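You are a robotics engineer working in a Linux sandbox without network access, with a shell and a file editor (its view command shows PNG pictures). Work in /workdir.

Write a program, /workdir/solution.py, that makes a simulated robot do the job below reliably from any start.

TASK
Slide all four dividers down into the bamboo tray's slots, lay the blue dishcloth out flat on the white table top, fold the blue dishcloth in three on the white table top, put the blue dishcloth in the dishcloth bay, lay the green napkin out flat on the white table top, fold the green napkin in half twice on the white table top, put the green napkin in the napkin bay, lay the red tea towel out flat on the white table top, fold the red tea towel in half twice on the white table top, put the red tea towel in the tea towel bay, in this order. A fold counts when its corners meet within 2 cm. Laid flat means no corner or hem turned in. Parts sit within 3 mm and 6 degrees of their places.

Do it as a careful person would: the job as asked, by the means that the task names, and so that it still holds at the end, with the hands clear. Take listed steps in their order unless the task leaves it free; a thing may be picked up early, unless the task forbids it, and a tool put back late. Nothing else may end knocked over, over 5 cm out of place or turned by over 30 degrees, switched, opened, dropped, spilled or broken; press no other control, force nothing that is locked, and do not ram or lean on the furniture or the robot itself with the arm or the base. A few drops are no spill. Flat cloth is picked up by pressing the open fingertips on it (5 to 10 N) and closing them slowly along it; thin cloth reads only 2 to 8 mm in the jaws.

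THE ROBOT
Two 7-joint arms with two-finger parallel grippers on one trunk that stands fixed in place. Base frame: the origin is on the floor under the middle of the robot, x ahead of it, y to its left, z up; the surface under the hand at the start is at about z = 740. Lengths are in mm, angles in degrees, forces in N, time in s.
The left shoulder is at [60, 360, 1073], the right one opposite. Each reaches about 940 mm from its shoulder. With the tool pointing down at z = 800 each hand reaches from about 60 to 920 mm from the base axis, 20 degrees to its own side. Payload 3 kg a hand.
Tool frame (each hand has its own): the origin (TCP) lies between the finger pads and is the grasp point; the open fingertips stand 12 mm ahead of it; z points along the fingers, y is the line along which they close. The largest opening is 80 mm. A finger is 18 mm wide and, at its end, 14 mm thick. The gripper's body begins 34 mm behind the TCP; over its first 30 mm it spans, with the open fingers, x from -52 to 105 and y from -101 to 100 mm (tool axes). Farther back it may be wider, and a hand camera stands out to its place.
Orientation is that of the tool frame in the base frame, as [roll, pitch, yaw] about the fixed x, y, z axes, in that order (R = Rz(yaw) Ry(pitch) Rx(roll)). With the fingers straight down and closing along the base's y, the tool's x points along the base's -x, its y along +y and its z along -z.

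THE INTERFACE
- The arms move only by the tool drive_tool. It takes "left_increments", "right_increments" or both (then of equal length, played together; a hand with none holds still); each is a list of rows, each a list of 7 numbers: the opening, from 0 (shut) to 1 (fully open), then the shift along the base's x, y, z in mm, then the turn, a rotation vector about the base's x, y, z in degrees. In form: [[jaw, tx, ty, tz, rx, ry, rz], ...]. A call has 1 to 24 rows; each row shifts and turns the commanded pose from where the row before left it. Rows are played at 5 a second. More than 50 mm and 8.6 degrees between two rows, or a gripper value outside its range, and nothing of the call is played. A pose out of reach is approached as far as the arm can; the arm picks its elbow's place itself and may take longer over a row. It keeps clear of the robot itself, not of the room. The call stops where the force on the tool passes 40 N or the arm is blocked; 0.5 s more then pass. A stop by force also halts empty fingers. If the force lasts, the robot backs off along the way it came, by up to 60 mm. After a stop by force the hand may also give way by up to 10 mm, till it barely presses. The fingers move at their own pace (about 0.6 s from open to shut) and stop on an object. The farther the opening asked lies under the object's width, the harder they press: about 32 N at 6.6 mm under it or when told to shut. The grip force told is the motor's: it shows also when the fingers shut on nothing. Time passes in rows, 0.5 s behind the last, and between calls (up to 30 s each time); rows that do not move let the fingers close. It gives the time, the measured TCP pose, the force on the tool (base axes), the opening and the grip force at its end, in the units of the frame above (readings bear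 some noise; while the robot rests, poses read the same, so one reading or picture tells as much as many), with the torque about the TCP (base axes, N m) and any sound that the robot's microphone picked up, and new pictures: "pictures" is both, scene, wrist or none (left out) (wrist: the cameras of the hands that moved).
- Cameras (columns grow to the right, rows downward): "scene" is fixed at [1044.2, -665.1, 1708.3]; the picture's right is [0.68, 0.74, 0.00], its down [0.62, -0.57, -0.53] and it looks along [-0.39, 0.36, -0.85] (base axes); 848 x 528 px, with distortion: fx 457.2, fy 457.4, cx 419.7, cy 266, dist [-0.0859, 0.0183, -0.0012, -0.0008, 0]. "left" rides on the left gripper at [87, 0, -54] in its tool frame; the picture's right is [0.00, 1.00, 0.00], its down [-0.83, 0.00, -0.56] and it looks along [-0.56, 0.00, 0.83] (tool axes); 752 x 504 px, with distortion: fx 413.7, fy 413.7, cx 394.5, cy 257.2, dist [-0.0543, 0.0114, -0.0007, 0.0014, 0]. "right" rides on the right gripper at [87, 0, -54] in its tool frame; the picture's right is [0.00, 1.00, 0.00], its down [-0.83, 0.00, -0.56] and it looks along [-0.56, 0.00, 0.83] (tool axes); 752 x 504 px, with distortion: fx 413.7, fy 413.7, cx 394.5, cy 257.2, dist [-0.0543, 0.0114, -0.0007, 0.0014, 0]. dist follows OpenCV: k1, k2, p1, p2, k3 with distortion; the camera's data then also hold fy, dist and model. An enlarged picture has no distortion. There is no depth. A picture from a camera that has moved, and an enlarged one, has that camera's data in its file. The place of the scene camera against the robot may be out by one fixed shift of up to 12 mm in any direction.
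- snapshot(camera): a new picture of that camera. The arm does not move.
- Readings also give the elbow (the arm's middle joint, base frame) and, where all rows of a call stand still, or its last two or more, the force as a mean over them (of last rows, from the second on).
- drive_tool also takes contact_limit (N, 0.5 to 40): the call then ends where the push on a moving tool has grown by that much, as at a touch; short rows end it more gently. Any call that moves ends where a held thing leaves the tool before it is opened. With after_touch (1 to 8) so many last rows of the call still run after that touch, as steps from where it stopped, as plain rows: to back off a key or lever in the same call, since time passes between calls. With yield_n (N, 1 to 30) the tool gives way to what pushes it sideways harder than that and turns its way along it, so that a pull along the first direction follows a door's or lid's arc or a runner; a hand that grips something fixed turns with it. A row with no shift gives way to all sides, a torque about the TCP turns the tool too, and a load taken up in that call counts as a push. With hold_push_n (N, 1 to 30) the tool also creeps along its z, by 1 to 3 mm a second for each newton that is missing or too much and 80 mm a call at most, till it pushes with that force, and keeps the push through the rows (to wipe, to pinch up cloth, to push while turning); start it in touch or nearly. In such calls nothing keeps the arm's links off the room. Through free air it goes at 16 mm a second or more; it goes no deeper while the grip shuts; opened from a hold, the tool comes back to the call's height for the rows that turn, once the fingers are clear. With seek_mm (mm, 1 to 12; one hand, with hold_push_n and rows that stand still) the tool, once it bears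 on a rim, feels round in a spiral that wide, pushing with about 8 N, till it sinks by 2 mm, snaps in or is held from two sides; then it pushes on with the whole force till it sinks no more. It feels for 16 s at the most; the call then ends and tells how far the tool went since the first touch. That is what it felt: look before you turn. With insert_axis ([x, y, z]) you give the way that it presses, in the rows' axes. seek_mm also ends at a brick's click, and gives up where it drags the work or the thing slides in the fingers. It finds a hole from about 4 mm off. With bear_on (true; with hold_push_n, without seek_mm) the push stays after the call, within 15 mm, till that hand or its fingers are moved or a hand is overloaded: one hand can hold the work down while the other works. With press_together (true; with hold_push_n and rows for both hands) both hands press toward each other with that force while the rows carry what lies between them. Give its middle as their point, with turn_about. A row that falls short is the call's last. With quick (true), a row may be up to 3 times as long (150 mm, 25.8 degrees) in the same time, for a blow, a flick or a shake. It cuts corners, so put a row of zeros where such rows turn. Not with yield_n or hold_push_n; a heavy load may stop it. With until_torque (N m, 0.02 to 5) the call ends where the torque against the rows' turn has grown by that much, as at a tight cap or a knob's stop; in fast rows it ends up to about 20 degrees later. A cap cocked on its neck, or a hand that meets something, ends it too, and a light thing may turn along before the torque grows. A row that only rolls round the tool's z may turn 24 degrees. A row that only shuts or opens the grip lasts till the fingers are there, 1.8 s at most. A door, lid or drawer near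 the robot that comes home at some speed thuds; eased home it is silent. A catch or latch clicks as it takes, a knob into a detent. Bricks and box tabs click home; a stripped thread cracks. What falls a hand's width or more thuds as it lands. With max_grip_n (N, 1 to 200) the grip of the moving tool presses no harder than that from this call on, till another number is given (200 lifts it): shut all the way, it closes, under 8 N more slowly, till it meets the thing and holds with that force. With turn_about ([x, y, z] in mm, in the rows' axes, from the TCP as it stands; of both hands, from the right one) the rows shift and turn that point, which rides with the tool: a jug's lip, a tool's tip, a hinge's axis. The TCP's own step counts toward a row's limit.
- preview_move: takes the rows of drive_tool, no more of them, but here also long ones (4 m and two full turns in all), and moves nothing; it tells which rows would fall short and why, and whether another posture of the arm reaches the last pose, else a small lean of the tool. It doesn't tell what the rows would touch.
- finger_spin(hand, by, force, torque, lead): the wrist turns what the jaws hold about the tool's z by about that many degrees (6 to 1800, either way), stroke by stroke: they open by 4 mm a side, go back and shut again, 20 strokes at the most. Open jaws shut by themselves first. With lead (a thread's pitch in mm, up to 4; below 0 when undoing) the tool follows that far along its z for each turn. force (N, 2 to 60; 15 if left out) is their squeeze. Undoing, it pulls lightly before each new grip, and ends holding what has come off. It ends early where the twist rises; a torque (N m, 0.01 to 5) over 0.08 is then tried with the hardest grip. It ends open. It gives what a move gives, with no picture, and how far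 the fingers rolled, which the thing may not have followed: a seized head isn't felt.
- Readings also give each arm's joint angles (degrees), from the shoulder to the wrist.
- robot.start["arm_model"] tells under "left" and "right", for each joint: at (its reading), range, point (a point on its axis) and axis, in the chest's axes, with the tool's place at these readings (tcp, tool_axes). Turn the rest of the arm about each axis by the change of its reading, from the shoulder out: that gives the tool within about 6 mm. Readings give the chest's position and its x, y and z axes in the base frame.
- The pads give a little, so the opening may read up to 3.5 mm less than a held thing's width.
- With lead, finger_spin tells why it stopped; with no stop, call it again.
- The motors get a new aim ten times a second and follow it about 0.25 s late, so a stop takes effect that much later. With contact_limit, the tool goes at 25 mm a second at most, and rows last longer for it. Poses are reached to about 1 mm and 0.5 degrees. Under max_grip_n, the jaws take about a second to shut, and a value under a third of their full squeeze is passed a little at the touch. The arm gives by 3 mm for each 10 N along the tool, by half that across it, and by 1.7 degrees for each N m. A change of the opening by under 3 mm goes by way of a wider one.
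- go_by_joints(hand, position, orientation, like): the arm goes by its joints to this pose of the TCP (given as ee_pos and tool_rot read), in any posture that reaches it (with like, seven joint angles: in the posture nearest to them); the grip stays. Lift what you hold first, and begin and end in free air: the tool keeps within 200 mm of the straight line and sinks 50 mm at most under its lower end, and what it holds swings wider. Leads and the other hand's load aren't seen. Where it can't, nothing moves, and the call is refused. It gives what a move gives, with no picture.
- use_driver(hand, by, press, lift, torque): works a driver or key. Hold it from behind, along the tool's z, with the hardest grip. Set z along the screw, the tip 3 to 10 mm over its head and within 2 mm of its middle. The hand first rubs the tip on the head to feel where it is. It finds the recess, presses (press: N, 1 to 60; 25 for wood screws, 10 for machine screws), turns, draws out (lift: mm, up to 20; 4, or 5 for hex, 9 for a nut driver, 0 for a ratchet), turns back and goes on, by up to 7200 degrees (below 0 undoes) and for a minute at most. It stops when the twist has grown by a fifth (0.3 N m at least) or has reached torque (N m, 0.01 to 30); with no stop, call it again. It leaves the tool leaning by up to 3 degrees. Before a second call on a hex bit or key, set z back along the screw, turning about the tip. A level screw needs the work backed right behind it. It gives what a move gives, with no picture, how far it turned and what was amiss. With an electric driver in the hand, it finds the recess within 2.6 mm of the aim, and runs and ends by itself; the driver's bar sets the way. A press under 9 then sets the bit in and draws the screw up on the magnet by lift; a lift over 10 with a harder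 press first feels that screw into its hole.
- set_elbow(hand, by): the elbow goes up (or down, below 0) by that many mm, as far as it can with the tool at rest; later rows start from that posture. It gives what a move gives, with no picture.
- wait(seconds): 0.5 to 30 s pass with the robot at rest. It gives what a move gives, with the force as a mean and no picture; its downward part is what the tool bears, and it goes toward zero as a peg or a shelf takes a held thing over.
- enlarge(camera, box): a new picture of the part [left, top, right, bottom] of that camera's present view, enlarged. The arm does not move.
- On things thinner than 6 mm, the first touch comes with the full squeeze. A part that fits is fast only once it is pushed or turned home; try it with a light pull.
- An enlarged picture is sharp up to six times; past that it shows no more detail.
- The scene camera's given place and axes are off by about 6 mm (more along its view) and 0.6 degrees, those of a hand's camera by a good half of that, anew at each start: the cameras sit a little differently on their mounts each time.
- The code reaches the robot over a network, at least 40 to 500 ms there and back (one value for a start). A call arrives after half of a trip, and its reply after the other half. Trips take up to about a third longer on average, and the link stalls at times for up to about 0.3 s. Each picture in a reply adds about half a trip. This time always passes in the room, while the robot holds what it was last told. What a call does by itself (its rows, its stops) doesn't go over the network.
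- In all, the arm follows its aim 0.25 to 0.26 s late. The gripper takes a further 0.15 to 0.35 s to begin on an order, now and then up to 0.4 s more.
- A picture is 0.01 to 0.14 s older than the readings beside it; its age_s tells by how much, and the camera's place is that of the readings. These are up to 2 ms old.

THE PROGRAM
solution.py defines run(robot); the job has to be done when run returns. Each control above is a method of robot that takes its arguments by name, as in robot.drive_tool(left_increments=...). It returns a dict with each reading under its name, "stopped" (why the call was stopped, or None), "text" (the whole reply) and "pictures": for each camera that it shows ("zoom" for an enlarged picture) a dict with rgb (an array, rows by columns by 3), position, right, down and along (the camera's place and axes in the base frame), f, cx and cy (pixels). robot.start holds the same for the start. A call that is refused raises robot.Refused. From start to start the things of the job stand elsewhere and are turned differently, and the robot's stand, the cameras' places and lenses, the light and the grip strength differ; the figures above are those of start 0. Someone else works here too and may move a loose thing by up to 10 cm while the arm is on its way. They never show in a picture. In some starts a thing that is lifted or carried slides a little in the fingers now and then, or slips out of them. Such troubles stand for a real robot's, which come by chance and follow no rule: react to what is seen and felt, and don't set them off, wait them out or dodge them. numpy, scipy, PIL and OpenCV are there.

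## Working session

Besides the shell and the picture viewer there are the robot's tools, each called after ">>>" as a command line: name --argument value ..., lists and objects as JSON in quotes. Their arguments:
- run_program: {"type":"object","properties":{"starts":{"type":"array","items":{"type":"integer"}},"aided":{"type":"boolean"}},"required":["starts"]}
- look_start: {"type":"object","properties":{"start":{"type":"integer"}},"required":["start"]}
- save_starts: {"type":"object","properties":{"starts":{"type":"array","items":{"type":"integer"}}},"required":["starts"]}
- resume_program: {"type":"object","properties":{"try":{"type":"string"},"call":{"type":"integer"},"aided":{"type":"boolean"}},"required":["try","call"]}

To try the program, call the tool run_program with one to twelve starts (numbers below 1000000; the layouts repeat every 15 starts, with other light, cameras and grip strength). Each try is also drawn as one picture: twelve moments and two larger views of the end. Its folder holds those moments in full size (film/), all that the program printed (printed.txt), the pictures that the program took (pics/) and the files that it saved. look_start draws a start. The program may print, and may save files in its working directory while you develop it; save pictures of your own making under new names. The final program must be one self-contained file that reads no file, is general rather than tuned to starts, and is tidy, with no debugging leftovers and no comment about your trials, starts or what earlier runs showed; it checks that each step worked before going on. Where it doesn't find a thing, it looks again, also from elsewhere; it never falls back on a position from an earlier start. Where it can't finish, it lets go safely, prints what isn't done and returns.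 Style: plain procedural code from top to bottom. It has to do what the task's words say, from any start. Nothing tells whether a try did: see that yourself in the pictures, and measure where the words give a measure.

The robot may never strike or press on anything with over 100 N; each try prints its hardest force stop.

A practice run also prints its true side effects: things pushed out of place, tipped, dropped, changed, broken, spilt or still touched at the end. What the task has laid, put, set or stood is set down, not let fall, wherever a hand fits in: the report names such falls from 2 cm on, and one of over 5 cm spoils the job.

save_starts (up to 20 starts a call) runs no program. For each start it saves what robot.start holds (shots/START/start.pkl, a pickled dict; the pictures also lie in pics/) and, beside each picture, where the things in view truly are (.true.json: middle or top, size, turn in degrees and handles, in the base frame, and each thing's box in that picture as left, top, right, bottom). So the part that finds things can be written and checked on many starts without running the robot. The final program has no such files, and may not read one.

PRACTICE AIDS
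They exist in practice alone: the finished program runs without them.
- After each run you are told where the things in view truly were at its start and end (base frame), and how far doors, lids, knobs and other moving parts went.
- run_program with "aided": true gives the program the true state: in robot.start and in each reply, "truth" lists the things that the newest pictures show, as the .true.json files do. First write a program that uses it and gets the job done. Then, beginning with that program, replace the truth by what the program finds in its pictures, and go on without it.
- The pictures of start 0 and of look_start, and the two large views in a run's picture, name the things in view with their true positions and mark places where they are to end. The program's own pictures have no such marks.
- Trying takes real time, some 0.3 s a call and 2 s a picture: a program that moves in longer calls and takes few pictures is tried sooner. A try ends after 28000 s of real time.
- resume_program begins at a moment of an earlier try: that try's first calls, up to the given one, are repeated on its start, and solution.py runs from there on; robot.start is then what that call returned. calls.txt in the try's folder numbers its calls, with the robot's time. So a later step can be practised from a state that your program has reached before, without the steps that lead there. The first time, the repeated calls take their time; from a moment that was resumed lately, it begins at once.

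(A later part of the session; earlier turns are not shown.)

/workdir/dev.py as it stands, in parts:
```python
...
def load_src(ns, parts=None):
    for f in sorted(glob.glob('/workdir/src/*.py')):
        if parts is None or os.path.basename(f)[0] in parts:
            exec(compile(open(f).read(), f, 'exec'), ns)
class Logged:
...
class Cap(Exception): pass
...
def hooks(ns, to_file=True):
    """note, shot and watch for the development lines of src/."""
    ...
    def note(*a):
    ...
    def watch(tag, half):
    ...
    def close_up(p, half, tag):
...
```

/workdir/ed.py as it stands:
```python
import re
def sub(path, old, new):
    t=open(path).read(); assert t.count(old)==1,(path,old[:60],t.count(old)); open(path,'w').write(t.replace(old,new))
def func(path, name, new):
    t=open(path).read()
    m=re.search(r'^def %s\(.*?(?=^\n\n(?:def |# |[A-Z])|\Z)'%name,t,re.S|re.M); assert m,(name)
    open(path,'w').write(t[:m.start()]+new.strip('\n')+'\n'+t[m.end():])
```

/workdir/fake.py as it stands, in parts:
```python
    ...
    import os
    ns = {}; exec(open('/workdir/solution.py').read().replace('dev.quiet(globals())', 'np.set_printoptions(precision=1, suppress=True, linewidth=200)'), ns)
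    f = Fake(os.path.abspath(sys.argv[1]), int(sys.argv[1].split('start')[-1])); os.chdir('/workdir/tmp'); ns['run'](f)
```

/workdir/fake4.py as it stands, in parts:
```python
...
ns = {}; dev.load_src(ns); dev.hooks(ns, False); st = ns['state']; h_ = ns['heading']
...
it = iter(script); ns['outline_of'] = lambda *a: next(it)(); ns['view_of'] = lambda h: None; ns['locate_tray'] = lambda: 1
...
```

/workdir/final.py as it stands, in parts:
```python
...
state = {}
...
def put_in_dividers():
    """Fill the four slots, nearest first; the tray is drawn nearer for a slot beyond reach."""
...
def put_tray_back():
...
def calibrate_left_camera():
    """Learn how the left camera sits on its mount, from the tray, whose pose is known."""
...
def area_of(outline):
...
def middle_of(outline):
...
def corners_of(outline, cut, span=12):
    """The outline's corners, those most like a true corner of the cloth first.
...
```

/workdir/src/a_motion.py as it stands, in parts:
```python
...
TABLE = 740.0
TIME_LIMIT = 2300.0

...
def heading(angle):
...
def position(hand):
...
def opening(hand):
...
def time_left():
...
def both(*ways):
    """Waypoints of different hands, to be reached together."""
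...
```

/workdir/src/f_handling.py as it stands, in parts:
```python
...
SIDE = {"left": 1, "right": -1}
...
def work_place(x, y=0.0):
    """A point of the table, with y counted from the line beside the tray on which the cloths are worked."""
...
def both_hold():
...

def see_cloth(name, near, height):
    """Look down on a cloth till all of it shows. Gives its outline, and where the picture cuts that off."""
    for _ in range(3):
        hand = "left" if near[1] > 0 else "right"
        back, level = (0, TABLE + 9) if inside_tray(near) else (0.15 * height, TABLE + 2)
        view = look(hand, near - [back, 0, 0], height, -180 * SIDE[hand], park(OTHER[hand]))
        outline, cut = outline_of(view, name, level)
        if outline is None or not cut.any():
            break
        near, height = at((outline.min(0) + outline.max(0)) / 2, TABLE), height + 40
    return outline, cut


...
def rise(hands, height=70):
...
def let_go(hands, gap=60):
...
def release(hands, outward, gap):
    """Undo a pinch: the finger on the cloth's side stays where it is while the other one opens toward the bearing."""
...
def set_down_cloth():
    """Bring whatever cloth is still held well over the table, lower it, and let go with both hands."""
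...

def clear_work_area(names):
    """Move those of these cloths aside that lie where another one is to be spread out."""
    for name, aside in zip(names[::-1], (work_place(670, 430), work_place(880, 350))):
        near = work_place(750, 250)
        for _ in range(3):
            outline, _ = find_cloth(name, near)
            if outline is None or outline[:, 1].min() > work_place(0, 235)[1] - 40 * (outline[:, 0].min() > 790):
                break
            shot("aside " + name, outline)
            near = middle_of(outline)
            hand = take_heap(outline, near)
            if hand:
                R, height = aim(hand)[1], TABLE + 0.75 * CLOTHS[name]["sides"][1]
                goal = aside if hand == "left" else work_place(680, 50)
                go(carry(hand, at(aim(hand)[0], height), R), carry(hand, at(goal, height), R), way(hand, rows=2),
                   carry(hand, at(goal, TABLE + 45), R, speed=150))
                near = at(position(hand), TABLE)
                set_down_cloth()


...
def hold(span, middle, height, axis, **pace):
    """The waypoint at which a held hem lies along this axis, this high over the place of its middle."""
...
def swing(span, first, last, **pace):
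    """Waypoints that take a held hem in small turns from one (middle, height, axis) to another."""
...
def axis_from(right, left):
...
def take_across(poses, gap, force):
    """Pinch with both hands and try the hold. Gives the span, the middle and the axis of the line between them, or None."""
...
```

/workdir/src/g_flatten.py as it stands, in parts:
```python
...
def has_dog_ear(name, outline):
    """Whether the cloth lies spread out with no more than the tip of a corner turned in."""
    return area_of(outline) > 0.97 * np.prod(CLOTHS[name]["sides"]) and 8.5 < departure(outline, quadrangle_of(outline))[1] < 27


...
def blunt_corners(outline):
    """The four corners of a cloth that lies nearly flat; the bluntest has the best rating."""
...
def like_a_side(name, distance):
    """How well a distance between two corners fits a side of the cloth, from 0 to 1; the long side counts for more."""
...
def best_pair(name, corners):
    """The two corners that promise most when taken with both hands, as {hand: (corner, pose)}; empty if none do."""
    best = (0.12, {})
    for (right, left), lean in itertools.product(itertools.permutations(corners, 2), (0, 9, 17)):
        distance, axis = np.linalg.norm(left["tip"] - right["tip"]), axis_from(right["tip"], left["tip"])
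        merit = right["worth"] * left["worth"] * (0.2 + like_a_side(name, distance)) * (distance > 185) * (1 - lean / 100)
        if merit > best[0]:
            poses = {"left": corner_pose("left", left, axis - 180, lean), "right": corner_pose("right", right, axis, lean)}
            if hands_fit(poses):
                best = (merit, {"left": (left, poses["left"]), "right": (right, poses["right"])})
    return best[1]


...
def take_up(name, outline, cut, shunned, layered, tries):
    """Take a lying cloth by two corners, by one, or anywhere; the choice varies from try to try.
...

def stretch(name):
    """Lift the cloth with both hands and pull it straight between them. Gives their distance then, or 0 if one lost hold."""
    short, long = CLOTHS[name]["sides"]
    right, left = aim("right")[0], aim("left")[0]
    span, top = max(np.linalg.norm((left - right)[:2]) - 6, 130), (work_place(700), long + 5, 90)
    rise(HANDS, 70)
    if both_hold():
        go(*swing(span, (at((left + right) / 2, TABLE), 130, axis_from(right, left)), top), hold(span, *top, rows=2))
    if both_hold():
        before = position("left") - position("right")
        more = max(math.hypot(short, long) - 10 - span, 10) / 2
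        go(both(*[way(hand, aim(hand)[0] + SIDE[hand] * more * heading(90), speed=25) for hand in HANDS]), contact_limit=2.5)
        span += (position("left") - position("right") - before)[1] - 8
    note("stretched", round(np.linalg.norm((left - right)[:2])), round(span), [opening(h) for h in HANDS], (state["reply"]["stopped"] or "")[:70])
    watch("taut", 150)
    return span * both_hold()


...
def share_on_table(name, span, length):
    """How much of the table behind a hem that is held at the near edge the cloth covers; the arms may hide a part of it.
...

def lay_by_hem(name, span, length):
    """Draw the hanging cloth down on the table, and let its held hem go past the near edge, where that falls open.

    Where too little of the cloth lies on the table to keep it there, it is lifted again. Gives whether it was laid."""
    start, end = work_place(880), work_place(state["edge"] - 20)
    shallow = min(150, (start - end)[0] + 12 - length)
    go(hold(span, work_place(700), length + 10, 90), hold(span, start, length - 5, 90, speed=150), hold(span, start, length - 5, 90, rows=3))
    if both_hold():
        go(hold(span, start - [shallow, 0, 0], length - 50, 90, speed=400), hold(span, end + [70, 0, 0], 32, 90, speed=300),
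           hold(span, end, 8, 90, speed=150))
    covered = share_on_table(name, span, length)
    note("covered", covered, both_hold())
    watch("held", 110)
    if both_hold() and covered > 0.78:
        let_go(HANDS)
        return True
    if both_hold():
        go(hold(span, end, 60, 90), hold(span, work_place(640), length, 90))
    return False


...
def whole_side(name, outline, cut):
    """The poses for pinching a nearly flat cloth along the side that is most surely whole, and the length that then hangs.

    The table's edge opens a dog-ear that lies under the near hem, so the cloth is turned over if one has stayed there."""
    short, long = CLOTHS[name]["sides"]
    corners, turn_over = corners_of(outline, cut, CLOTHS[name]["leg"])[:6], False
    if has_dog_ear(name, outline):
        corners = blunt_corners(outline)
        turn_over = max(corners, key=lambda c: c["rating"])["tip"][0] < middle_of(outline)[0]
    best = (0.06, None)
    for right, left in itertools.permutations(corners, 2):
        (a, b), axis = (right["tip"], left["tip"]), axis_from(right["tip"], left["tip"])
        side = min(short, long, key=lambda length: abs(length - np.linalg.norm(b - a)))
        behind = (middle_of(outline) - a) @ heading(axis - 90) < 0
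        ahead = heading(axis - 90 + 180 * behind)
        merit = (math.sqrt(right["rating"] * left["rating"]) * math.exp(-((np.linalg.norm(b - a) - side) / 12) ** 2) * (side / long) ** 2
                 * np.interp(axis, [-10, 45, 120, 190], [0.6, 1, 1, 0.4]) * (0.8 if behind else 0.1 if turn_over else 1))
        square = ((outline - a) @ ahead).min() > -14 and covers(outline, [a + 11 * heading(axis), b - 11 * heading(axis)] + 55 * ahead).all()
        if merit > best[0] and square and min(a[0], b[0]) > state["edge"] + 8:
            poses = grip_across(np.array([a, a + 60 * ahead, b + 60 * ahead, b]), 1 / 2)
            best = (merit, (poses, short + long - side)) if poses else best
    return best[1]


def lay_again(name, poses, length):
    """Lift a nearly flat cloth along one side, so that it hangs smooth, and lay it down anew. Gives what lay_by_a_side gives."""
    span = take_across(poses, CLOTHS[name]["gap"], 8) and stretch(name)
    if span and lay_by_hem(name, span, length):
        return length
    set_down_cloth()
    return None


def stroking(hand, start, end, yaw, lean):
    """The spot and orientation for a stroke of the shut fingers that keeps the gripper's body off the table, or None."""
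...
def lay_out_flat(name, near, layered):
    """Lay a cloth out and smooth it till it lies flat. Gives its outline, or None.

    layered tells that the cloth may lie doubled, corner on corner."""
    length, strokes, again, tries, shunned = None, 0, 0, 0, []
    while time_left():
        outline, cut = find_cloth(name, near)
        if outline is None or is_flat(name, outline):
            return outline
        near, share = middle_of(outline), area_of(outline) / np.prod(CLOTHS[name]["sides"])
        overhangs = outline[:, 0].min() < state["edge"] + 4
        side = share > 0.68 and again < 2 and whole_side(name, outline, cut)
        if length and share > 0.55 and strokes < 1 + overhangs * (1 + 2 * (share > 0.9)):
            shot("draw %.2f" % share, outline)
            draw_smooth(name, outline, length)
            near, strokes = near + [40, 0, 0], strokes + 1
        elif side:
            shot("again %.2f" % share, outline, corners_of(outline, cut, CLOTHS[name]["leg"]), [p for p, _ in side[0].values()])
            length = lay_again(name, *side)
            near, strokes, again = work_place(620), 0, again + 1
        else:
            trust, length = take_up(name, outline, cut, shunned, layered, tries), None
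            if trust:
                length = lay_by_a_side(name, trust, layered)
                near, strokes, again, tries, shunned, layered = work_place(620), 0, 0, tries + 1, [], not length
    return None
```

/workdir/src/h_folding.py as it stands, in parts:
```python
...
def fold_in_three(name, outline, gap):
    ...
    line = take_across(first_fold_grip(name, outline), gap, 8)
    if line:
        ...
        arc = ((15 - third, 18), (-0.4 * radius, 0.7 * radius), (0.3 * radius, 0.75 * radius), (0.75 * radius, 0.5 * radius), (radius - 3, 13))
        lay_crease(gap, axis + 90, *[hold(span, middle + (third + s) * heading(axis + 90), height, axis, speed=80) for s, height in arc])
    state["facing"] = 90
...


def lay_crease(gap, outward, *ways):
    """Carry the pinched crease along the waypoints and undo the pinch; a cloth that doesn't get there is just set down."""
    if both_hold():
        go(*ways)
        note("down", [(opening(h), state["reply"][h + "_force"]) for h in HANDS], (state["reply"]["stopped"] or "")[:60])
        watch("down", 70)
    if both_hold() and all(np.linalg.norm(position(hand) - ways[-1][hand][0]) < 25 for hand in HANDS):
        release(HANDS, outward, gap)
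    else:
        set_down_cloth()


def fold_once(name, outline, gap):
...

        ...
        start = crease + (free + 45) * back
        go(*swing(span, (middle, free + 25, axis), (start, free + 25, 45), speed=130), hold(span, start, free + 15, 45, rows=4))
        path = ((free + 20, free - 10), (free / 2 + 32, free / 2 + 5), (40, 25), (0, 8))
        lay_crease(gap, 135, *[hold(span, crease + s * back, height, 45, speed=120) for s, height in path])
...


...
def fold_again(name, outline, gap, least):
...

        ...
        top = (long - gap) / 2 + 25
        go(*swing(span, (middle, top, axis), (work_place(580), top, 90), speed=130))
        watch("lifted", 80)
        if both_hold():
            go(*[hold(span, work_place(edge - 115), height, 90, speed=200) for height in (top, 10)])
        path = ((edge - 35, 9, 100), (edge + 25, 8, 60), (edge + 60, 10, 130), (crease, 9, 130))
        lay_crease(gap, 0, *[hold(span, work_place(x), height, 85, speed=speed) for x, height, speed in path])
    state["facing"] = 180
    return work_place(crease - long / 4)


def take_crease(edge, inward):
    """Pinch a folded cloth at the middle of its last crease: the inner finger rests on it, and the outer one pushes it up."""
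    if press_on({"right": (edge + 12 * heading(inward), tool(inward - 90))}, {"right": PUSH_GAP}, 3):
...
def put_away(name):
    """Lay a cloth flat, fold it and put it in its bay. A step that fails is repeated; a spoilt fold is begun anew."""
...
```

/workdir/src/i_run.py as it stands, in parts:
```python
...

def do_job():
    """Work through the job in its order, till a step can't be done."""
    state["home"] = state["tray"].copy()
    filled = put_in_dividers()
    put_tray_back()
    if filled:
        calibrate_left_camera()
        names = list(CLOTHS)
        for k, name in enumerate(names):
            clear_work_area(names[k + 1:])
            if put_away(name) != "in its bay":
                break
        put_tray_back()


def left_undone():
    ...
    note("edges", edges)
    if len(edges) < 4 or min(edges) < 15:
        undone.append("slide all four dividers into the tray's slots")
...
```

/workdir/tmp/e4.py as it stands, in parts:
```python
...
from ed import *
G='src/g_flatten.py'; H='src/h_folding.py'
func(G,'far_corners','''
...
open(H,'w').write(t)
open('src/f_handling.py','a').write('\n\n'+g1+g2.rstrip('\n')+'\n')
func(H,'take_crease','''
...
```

```bash
cd /workdir && python3 - <<'EOF'
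from ed import sub, func
G='src/g_flatten.py'; F='src/f_handling.py'; H='src/h_folding.py'; I='src/i_run.py'
sub(F,'''def see_cloth(name, near, height):''','''def bring(*ways):
    """Carry a cloth along the waypoints with both hands. Gives whether they got there and still hold it."""
    if both_hold():
        go(*ways)
    return both_hold() and all(np.linalg.norm(position(hand) - ways[-1][hand][0]) < 25 for hand in HANDS)


def see_cloth(name, near, height):''')
func(H,'lay_crease','''def lay_crease(gap, outward, *ways):
    """Carry the pinched crease along the waypoints and undo the pinch; a cloth that doesn't get there is just set down."""
    if bring(*ways):
        note("down", [(opening(h), state["reply"][h + "_force"]) for h in HANDS], (state["reply"]["stopped"] or "")[:60])
        release(HANDS, outward, gap)
    else:
        note("NOT DOWN", [(opening(h), state["reply"][h + "_force"]) for h in HANDS], (state["reply"]["stopped"] or "")[:90])
        set_down_cloth()
''')
sub(H,'''        go(*swing(span, (middle, free + 25, axis), (start, free + 25, 45), speed=130), hold(span, start, free + 15, 45, rows=4))
''','''        bring(*swing(span, (middle, free + 25, axis), (start, free + 25, 45), speed=130), hold(span, start, free + 15, 45, rows=4))
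''')
sub(H,'''        go(*swing(span, (middle, top, axis), (work_place(580), top, 90), speed=130))
        watch("lifted", 80)
        if both_hold():
            go(*[hold(span, work_place(edge - 115), height, 90, speed=200) for height in (top, 10)])
        path = ((edge - 35, 9, 100), (edge + 25, 8, 60), (edge + 60, 10, 130), (crease, 9, 130))
        lay_crease(gap, 0, *[hold(span, work_place(x), height, 85, speed=speed) for x, height, speed in path])
''','''        path = ((edge - 35, 9, 100), (edge + 25, 8, 60), (edge + 60, 10, 130), (crease, 9, 130))
        if (bring(*swing(span, (middle, top, axis), (work_place(580), top, 90), speed=130))
                and bring(*[hold(span, work_place(edge - 115), height, 90, speed=200) for height in (top, 10)])):
            lay_crease(gap, 0, *[hold(span, work_place(x), height, 85, speed=speed) for x, height, speed in path])
        else:
            note("NOT AT THE BRINK", [opening(h) for h in HANDS], (state["reply"]["stopped"] or "")[:90])
            set_down_cloth()
''')
func(G,'stretch','''def stretch(name):
    """Lift the cloth with both hands and pull it straight between them. Gives their distance then, or 0 if that fails."""
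    short, long = CLOTHS[name]["sides"]
    right, left = aim("right")[0], aim("left")[0]
    span, top = max(np.linalg.norm((left - right)[:2]) - 6, 130), (work_place(700), long + 5, 90)
    rise(HANDS, 70)
    if not bring(*swing(span, (work_place((left + right)[0] / 2), 130, axis_from(right, left)), top), hold(span, *top, rows=2)):
        note("stretched 0 0", [opening(h) for h in HANDS], (state["reply"]["stopped"] or "")[:70])
        return 0
    before = position("left") - position("right")
    more = max(math.hypot(short, long) - 10 - span, 10) / 2
    go(both(*[way(hand, aim(hand)[0] + SIDE[hand] * more * heading(90), speed=25) for hand in HANDS]), contact_limit=2.5)
    span += (position("left") - position("right") - before)[1] - 8
    note("stretched", round(np.linalg.norm((left - right)[:2])), round(span), [opening(h) for h in HANDS], (state["reply"]["stopped"] or "")[:70])
    return span * both_hold()
''')
func(G,'lay_by_hem','''def draw_down(span, length, x):
    """Draw the hanging cloth down on the table, toward the robot, till its held hem is at x. Gives whether it got there."""
    start, end = work_place(880), work_place(min(x, 880 - length))
    shallow = min(150, (start - end)[0] + 12 - length)
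    return (bring(hold(span, work_place(700), length + 10, 90), hold(span, start, length - 5, 90, speed=150),
                  hold(span, start, length - 5, 90, rows=3))
            and bring(hold(span, start - [shallow, 0, 0], length - 50, 90, speed=400), hold(span, end + [70, 0, 0], 32, 90, speed=300),
                      hold(span, end, 8, 90, speed=150)))


def lay_by_hem(name, span, length):
    """Lay the hanging cloth down, and let its held hem go past the table's near edge, where that falls open.

    Where too little of it lies on the table to keep it there, it is laid farther in, or, if it is doubled, not at all.
    Gives whether it was laid."""
    brink = state["edge"] - 20
    if not draw_down(span, length, brink):
        return False
    covered = share_on_table(name, span, length)
    note("covered", covered, both_hold())
    laid = covered > 0.88 or (bring(hold(span, work_place(brink), 60, 90), hold(span, work_place(640), length, 90))
                              and covered > 0.5 and draw_down(span, length, brink + 130))
    if laid:
        let_go(HANDS)
    return laid
''')
sub(G,'''    """Whether the cloth lies spread out with no more than the tip of a corner turned in."""
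    return area_of(outline) > 0.97 *''','''    """Whether the cloth lies spread out with no more than the tips of corners turned in."""
    return area_of(outline) > 0.93 *''')
sub(G,'''    The table's edge opens a dog-ear that lies under the near hem, so the cloth is turned over if one has stayed there."""
    short, long = CLOTHS[name]["sides"]
    corners, turn_over = corners_of(outline, cut, CLOTHS[name]["leg"])[:6], False
    if has_dog_ear(name, outline):
        corners = blunt_corners(outline)
        turn_over = max(corners, key=lambda c: c["rating"])["tip"][0] < middle_of(outline)[0]
''','''    The table's edge opens a dog-ear that lies under the near hem. One that has stayed there lies on top, so the cloth
    is turned round by its left side till it can be turned over by that corner."""
    short, long = CLOTHS[name]["sides"]
    corners = blunt_corners(outline)
    turn_round = max(corners, key=lambda c: c["rating"])["tip"][0] < middle_of(outline)[0]
    if not has_dog_ear(name, outline):
        corners, turn_round = corners_of(outline, cut, CLOTHS[name]["leg"])[:6] + [{**c, "rating": 0.04} for c in corners], False
''')
sub(G,'''(0.8 if behind else 0.1 if turn_over else 1))''','''(0.8 if behind else 30 if turn_round and axis < 45 else 1))''')
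sub(G,'''        merit = right["worth"] * left["worth"] * (0.2 + like_a_side(name, distance)) * (distance > 185) * (1 - lean / 100)
''','''        fit = like_a_side(name, distance) + 0.2 * (not CLOTHS[name]["beside"])
        merit = right["worth"] * left["worth"] * fit * (distance > 185) * (1 - lean / 100)
''')
sub(G,'''    if span and lay_by_hem(name, span, length):
        return length
    set_down_cloth()
    return None


def stroking''','''    if 0 < span < CLOTHS[name]["sides"][1] and lay_by_hem(name, span, length):
        return length
    set_down_cloth()
    return None


def stroking''')
sub(G,'''    span = take_across(poses, CLOTHS[name]["gap"], 8) and stretch(name)
''','''    span = stretch(name) if take_across(poses, CLOTHS[name]["gap"], 8) else 0
''')
sub(G,'again < 2 and whole_side','again < 3 and whole_side')
sub(G,'if length and share > 0.55 and','if length and share > 0.5 and')
sub(G,'''    length, strokes, again, tries, shunned = None, 0, 0, 0, []
    while time_left():''','''    length, strokes, again, tries, shunned = None, 0, 0, 0, []
    clear_work_area(name)
    while time_left():''')
sub(G,'''                near, strokes, again, tries, shunned, layered = work_place(620), 0, 0, tries + 1, [], not length
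''','''                near, strokes, again, tries, shunned, layered = work_place(620), 0, 0, tries + 1, [], not length
                if tries > 1:
                    clear_work_area(name)
''')
sub(F,'''def clear_work_area(names):
    """Move those of these cloths aside that lie where another one is to be spread out."""
    for name, aside in zip(names[::-1], (work_place(670, 430), work_place(880, 350))):
''','''def clear_work_area(first):
    """Move aside those of the later cloths that lie where this one is to be spread out."""
    later = itertools.takewhile(lambda name: name != first, reversed(CLOTHS))
    for name, aside in zip(later, (work_place(670, 430), work_place(880, 350))):
''')
func(I,'do_job','''def do_job():
    """Work through the job in its order, till a step can't be done."""
    state["home"] = state["tray"].copy()
    done = put_in_dividers()
    put_tray_back()
    calibrate_left_camera()
    for name in CLOTHS:
        if done:
            note("CLOTH", name)
            done = put_away(name) == "in its bay"
            note("RESULT", name, done)
            put_tray_back()
''')
sub(I,'min(edges) < 15','min(edges) < 8')
EOF
cat fake4.py; cat exp7.py; cat tmp/seq.py; sed -n '/^def clear_work_area/,/^def hem_leans/p' src/f_handling.py
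```

```text
"""Kinematic dry run of the cloth stage on scripted outlines: catches crashes, rows out of reach and hands too close."""
import sys, os, glob, fake, numpy as np, dev, cv2
from scipy.spatial.transform import Rotation
os.makedirs('/workdir/tmp/dry', exist_ok=True); os.chdir('/workdir/tmp/dry')
ns = {}; dev.load_src(ns); dev.hooks(ns, False); st = ns['state']; h_ = ns['heading']
name = list(ns['CLOTHS'])[int(sys.argv[1])]; ty = float(sys.argv[2]); portrait = len(sys.argv) > 3
f = fake.Fake('/workdir/runs/027_start90', 0, lambda s, h: 3.2); d = f.drive_tool
taut = []
def drive(**kw):
    if kw.get('contact_limit') == 2.5:
        want = taut.pop(0); now = f.r['left_ee_pos'][1] - f.r['right_ee_pos'][1]; e = (want + 8 - now) / 2
        kw['left_increments'] = [[0, 0, e / 4, 0, 0, 0, 0]] * 4; kw['right_increments'] = [[0, 0, -e / 4, 0, 0, 0, 0]] * 4
    for h in ('left', 'right'):
        p = np.array(f.r[h + '_ee_pos']); R = Rotation.from_euler('xyz', f.r[h + '_tool_rot'], degrees=True); worst = (0,); lean = (0,); low = (999,)
        for row in kw.get(h + '_increments', []):
            p = p + row[1:4]; R = Rotation.from_rotvec(row[4:], degrees=True) * R; M = R.as_matrix()
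            m = ns['reach_margin'](h, p, M); l = round(np.degrees(np.arccos(np.clip(-M[2, 2], -1, 1))))
            if m < worst[0]: worst = (m, p.round(), l)
            if l > lean[0] and row[0] == 0: lean = (l, p.round())
            z = min((p + M @ c)[2] for c in [(x, y, -34) for x in (-32, 32) for y in (-100, 100)] + [(105, y, -34) for y in (-30, 30)])
            if z < low[0]: low = (round(z), p.round(), l)
        if worst[0] < -2: print('   OUT OF REACH', h, worst, sys._getframe(2).f_code.co_name)
        if lean[0] > 30: print('   lean', h, lean, sys._getframe(2).f_code.co_name)
        if low[0] < 755: print('   LOW BODY', h, low, sys._getframe(2).f_code.co_name)
    kw.pop('pictures', None); r = d(**kw); r['left_force'] = r['right_force'] = [0, 0, 7.]
    if kw.get('contact_limit') == 2.5: r['stopped'] = 'taut'
    return r
f.drive_tool = drive; f.wait = lambda **kw: f.r
ns['begin'](f); st.update(edge=460, tray=np.array([752, ty, 740, 0, 0, 0.]), filled=[0, 1, 2, 3]); st['way round'] = 1; st['home'] = st['tray'].copy()
y0 = ns['work_place'](0)[1]
def poly(q):
    q = [np.array([*p[:2], 742.]) for p in q]; n = len(q)
    if np.cross(q[1] - q[0], q[2] - q[1])[2] < 0: q = q[::-1]
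    o = np.vstack([np.linspace(q[i], q[(i + 1) % n], int(np.linalg.norm(q[i] - q[(i + 1) % n])), endpoint=False) for i in range(n)])
    return ns['ndimage'].gaussian_filter1d(o, 1.5, axis=0, mode='wrap'), np.zeros(len(o), bool)
def rect(c, a, la, lb):
    return poly([np.array([*c, 742.]) + sa * la / 2 * h_(a) + sb * lb / 2 * h_(a + 90) for sa, sb in ((-1, -1), (1, -1), (1, 1), (-1, 1))])
a, b = ns['CLOTHS'][name]['sides']; D = np.hypot(a, b); A, B = (b, a) if portrait else (a, b)
def holder(): return [h for h in ns['HANDS'] if ns['has_cloth'](h)][0]
def kite():
    h = holder(); p = ns['position'](h); t = -102 * ns['SIDE'][h]
    return poly([p, p + (D - 20) * h_(t), p + (a - 15) * h_(t + 35 * ns['SIDE'][h])])
def apex():
    h = holder(); p = ns['position'](h); t = ns['SPREAD_AXIS'][h] - 90 - 90 * ns['SIDE'][h]
    return poly([p, p + (D - 40) * h_(t), p + (B - 25) * h_(t - np.degrees(np.arctan2(A, B)) * ns['SIDE'][h])])
taut += [D - 40, B - 35, B - 20]; ns['weave_of'] = lambda *a: 0
line = min(ns['bay_place'](name)[0], 735)
script = [lambda: rect((700, y0 + 300), 20, 110, 130), kite, apex, lambda: rect((455 + (A - 50) / 2, y0), 0, A - 50, B), lambda: rect((490 + (A - 25) / 2, y0), 0, A - 25, B), lambda: rect((455 + (A - 50) / 2, y0), 0, A - 50, B),
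          lambda: rect(((533 if name[0] == 'b' else 473 if portrait else 492) + A / 2, y0), 1, A, B)]
if name[0] == 'b': script += [lambda: rect((575, y0), 0, 85, 250)] * 2 + [lambda: rect(ns['bay_place'](name)[:2], 0, 85, 250)]
else: script += [lambda: rect((665, y0 + 20), 45, b, a / 2)] + [lambda: rect((670 - b / 4, y0), 0, b / 2, a / 2)] * 2 + [lambda: rect(ns['bay_place'](name)[:2], 90, b / 2, a / 2)]
it = iter(script); ns['outline_of'] = lambda *a: next(it)(); ns['view_of'] = lambda h: None; ns['locate_tray'] = lambda: 1
ns["holds"] = lambda *a: True; ns["sample"] = lambda *a: np.zeros((3, 3, 3)); ns["project"] = lambda *a: 0; ns["view_of"] = lambda h: {"logs": 0}; ns["share_on_table"] = lambda *a: 1.0
st['by end'] = bool(os.environ.get('END'))
print(ns['put_away'](name), f.r['right_ee_pos'], st['tray'])
import sys, time, os, traceback
sys.path.insert(0, '/workdir')
import dev
dev.load_src(globals()); dev.hooks(globals())
def attempt(robot, seconds, step, *args):
    robot.cap = robot.now + seconds
    try:
        return step(*args)
    except dev.Cap:
        note('CAPPED')
    except Exception:
        note(traceback.format_exc())
    finally:
        robot.cap = 1e9
def run(robot):
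    robot = dev.Logged(robot); begin(robot)
    k = state['k'] = int(os.getcwd().split('start')[-1])
    names = list(CLOTHS)
    state['watched'] = ('held', 'lifted', 'down', 'towed')
    survey(); state['home'] = state['tray'].copy()
    done = attempt(robot, 420, put_in_dividers); note('DIVIDERS', done)
    if not done: let_go(HANDS)
    attempt(robot, 100, put_tray_back); attempt(robot, 100, calibrate_left_camera)
    for n, name in enumerate(names):
        if robot.now > 1330: break
        note('CLOTH', name)
        attempt(robot, 150, clear_work_area, names[n + 1:])
        result = attempt(robot, min(430, 1500 - robot.now), put_away, name); note('RESULT', name, result)
        if result != 'in its bay' and n < 2: attempt(robot, 60, dev.drop_cloth, globals(), name)
    attempt(robot, 60, set_down_cloth); attempt(robot, 60, put_tray_back); go(both(*map(park, HANDS)))
import sys,re,glob
for run in sys.argv[1:]:
  for f in sorted(glob.glob('runs/%s_start*/notes.txt'%run)):
    out=[]
    for l in open(f):
        m=re.match(r'\[(\d+) (\d+)\] (.*)',l)
        if not m: continue
        t,s=int(m[2]),m[3]
        if s.startswith('CLOTH'): out.append('\n   %s@%d:'%(s.split()[1][0].upper(),t))
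        elif s.startswith('shot'):
            w=s.split()
            if w[2]=='take': out.append('T'+w[4])
            elif w[2]=='partner': out.append('p'+w[3][0])
            elif w[2]=='apex': out.append('a')
            elif w[2]=='again': out.append('A'+w[3])
            elif w[2]=='draw': out.append('D'+w[3])
            elif '>' in w: out.append('<%s@%d>'%(' '.join(w[w.index('>')+1:w.index('area')]) if 'area' in w else 'None',t))
        elif s.startswith('stretched'): out.append('s%s'%s.split()[2])
        elif s.startswith('covered'): out.append('c%s'%s.split()[1])
        elif s.startswith('drawn'): out.append('+')
    print(f.split('/')[1],' '.join(out))
def clear_work_area(first):
    """Move aside those of the later cloths that lie where this one is to be spread out."""
    later = itertools.takewhile(lambda name: name != first, reversed(CLOTHS))
    for name, aside in zip(later, (work_place(670, 430), work_place(880, 350))):
        near = work_place(750, 250)
        for _ in range(3):
            outline, _ = find_cloth(name, near)
            if outline is None or outline[:, 1].min() > work_place(0, 235)[1] - 40 * (outline[:, 0].min() > 790):
                break
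            shot("aside " + name, outline)
            near = middle_of(outline)
            hand = take_heap(outline, near)
            if hand:
                R, height = aim(hand)[1], TABLE + 0.75 * CLOTHS[name]["sides"][1]
                goal = aside if hand == "left" else work_place(680, 50)
                go(carry(hand, at(aim(hand)[0], height), R), carry(hand, at(goal, height), R), way(hand, rows=2),
                   carry(hand, at(goal, TABLE + 45), R, speed=150))
                near = at(position(hand), TABLE)
                set_down_cloth()


def hem_leans(axis, span):
```

```bash
cd /workdir && python3 - <<'EOF'
from ed import sub, func
G='src/g_flatten.py'
sub(G,'''                if tries > 1:
                    clear_work_area(name)
''','')
sub(G,'''        else:
            trust, length = take_up(''','''        else:
            if tries and not shunned:
                clear_work_area(name)
            trust, length = take_up(''')
sub('fake4.py','ns["share_on_table"] = lambda *a: 1.0','cs = [float(os.environ.get("COV", 1)), 1, 1]; ns["share_on_table"] = lambda *a: cs.pop(0); ns["clear_work_area"] = lambda n: None')
EOF
for a in "0 -505" "1 -555" "2 -455"; do COV=0.7 python3 fake4.py $a 2>&1 | grep -v -E "^\[" ; done; COV=0.7 python3 fake4.py 2 -505 p 2>&1 | tail -32 | cut -c1-150
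cat > build_dev.py <<'EOF'
"""Self-contained development build: the program with its notes and close-ups."""
import glob, sys, re
text = ''.join(open(f).read() for f in sorted(glob.glob('/workdir/src/*.py')))
text = re.sub(r'TIME_LIMIT = [0-9.]+', 'TIME_LIMIT = ' + sys.argv[1], text)
text += '''

import types, os, traceback
dev = types.ModuleType("dev"); exec(%r, dev.__dict__)
dev.hooks(globals())
plain_shot, plain_run = shot, run
def shot(tag, outline, corners=(), marks=(), fold=False):
    try:
        plain_shot(tag, outline, corners, marks, fold)
        if fold and outline is not None and not tag.startswith("crumpled"):
            close_up(middle_of(outline), min(0.62 * np.ptp(outline, axis=0).max() + 40, 370), "t")
    except Exception:
        note("DEV", traceback.format_exc())
def run(robot):
    state["k"] = os.getcwd().split("start")[-1]; state["close ups"] = True
    try:
        plain_run(dev.Logged(robot)); note("END")
    except Exception:
        note(traceback.format_exc())
''' % open('/workdir/dev.py').read()
open('/workdir/solution.py', 'w').write(text)
EOF
python3 build.py; python3 build_dev.py 1900.0; cd tmp/dry && python3 -c "
import sys; sys.path.insert(0,'/workdir'); import solution; print(solution.TIME_LIMIT, list(solution.itertools.takewhile(lambda n: n!='blue dishcloth', reversed(solution.CLOTHS))))"; cd /workdir; python3 tmp/ws.py 040 | tail -40
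```

```text
in its bay [533.6, -505.0, 1046.4] [ 752. -505.  740.    0.    0.    0.]
   lean left (32, array([ 880.,   57., 1000.])) bring
   lean left (32, array([ 880.,   57., 1000.])) bring
   lean left (32, array([ 880.,   65., 1000.])) bring
in its bay [683.6, -555.0, 1046.4] [ 752. -555.  740.    0.    0.    0.]
in its bay [693.6, -455.0, 1046.4] [ 585. -455.  740.    0.    0.    0.]
[ 0] stretched 222 225 [3.2, 3.2] taut
   lean left (34, array([ 880.,  112., 1120.])) bring
   lean right (34, array([ 880., -112., 1120.])) bring
[ 0] covered 0.7 True
   lean left (34, array([ 880.,  112., 1120.])) bring
   lean right (34, array([ 880., -112., 1120.])) bring
[ 0] shot 4 draw 0.86 area 83196 at [615.   0.] [320. 260. 320. 260.] [0.6 0.8]
[ 0] drawn 850 0 {'left': array([82.,  2.,  0.]), 'right': array([82., -2.,  0.])} None
[ 0] shot 5 again 0.93 area 89696 at [662.5   0. ] [345. 260. 345. 260.] [0.6 0.8]
[ 0] pinch {'left': [42, 761.0, 3.2], 'right': [42, 761.0, 3.2]}
[ 0] across [3.2, 3.2] [ 0. -0.  0.] [0. 0. 0.] [[0, 0, 7.0], [0, 0, 7.0]]
[ 0] stretched 237 240 [3.2, 3.2] taut
   lean left (34, array([ 880.,  120., 1120.])) bring
   lean right (34, array([ 880., -120., 1120.])) bring
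[ 0] covered 1 True
[ 0] shot 6 draw 0.86 area 83196 at [615.   0.] [320. 260. 320. 260.] [0.6 0.8]
[ 0] drawn 850 0 {'left': array([82.,  2.,  0.]), 'right': array([82., -2.,  0.])} None
[ 0] shot 7 crumpled > flat area 96196 at [658.  -0.] [370. 260. 370. 260.] [0.6 0.8]
   lean left (32, array([833.,  -2., 764.])) pinch
[ 0] pinch {'left': [42, 764.0, 3.2], 'right': [42, 761.0, 3.2]}
   lean left (36, array([833.,  -2., 774.])) rise
[ 0] across [3.2, 3.2] [0.1 0.  0. ] [-0.  0.  0.] [[0, 0, 7.0], [0, 0, 7.0]]
   lean left (33, array([833.,  -2., 797.])) bring
[ 0] down [[3.2, [0, 0, 7.0]], [3.2, [0, 0, 7.0]]] 
[ 0] shot 8 flat > folded once area 48095 at [665.  20.] [130. 370. 130. 370.] [0.6 0.8]
[ 0] pinch {'left': [50, 762.2, 3.2]}
[ 0] ridge 30 [3.2, 3.2] [-0.  0. 30.] [-0.  0. 20.] None
[ 0] down [[3.2, [0, 0, 7.0]], [3.2, [0, 0, 7.0]]] 
[ 0] shot 9 folded once > folded area 24046 at [577.5   0. ] [185. 130. 185. 130.] [0.6 0.8]
[ 0] pushed 761.0 3.2 None
[ 0] shot 10 folded > in its bay area 24046 at [ 735. -505.] [130. 185. 130. 185.] [0.6 0.8]
in its bay [693.6, -505.0, 1046.4] [ 585. -505.  740.    0.    0.    0.]
unused: [] twice: set() lines 1982
1900.0 ['red tea towel', 'green napkin']
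```

```bash
cd /workdir && cat tmp/ws.py
```

```text
import sys,glob,re; sys.path.insert(0,'/workdir')
import dev; dev.load_src(globals())
ims=[]
for run in sys.argv[1:]:
  for d in sorted(glob.glob('runs/%s_start*'%run)):
    for l in open(d+'/notes.txt'):
        if 'CLOTH' in l: name=l.strip().split('CLOTH ')[1]
        m=re.search(r'\[(\d+) \d+\] shot (\d+) (take \d+|again) (0\.[7-9]|1\.0)',l)
        if not m: continue
        state.update(edge=460., filled=[],white={},tray=np.array([752,-555,740,0,0,0.])); state['way round']=1
        cam=min(dev.picture_at(d,int(m[1])),key=lambda c:c['along'][2])
        v=make_view('x',cam,~finger_mask(cam,80)); o,c=outline_of(v,name)
        s=whole_side(name,o,c)
        im=dev.draw(globals(),v,o,corners_of(o,c,CLOTHS[name]['leg']),[p for p,_ in s[0].values()] if s else [],text=d[-3:]+(' ax %.0f'%axis_from(s[0]['right'][0],s[0]['left'][0]) if s else ' none')+' ear'*int(has_dog_ear(name,o)))
        ims.append(cv2.resize(im,(265,265),interpolation=cv2.INTER_AREA))
while len(ims)%7: ims.append(ims[0]*0)
cv2.imwrite('tmp/m.png',np.vstack([np.hstack(ims[i:i+7]) for i in range(0,len(ims),7)]))
```

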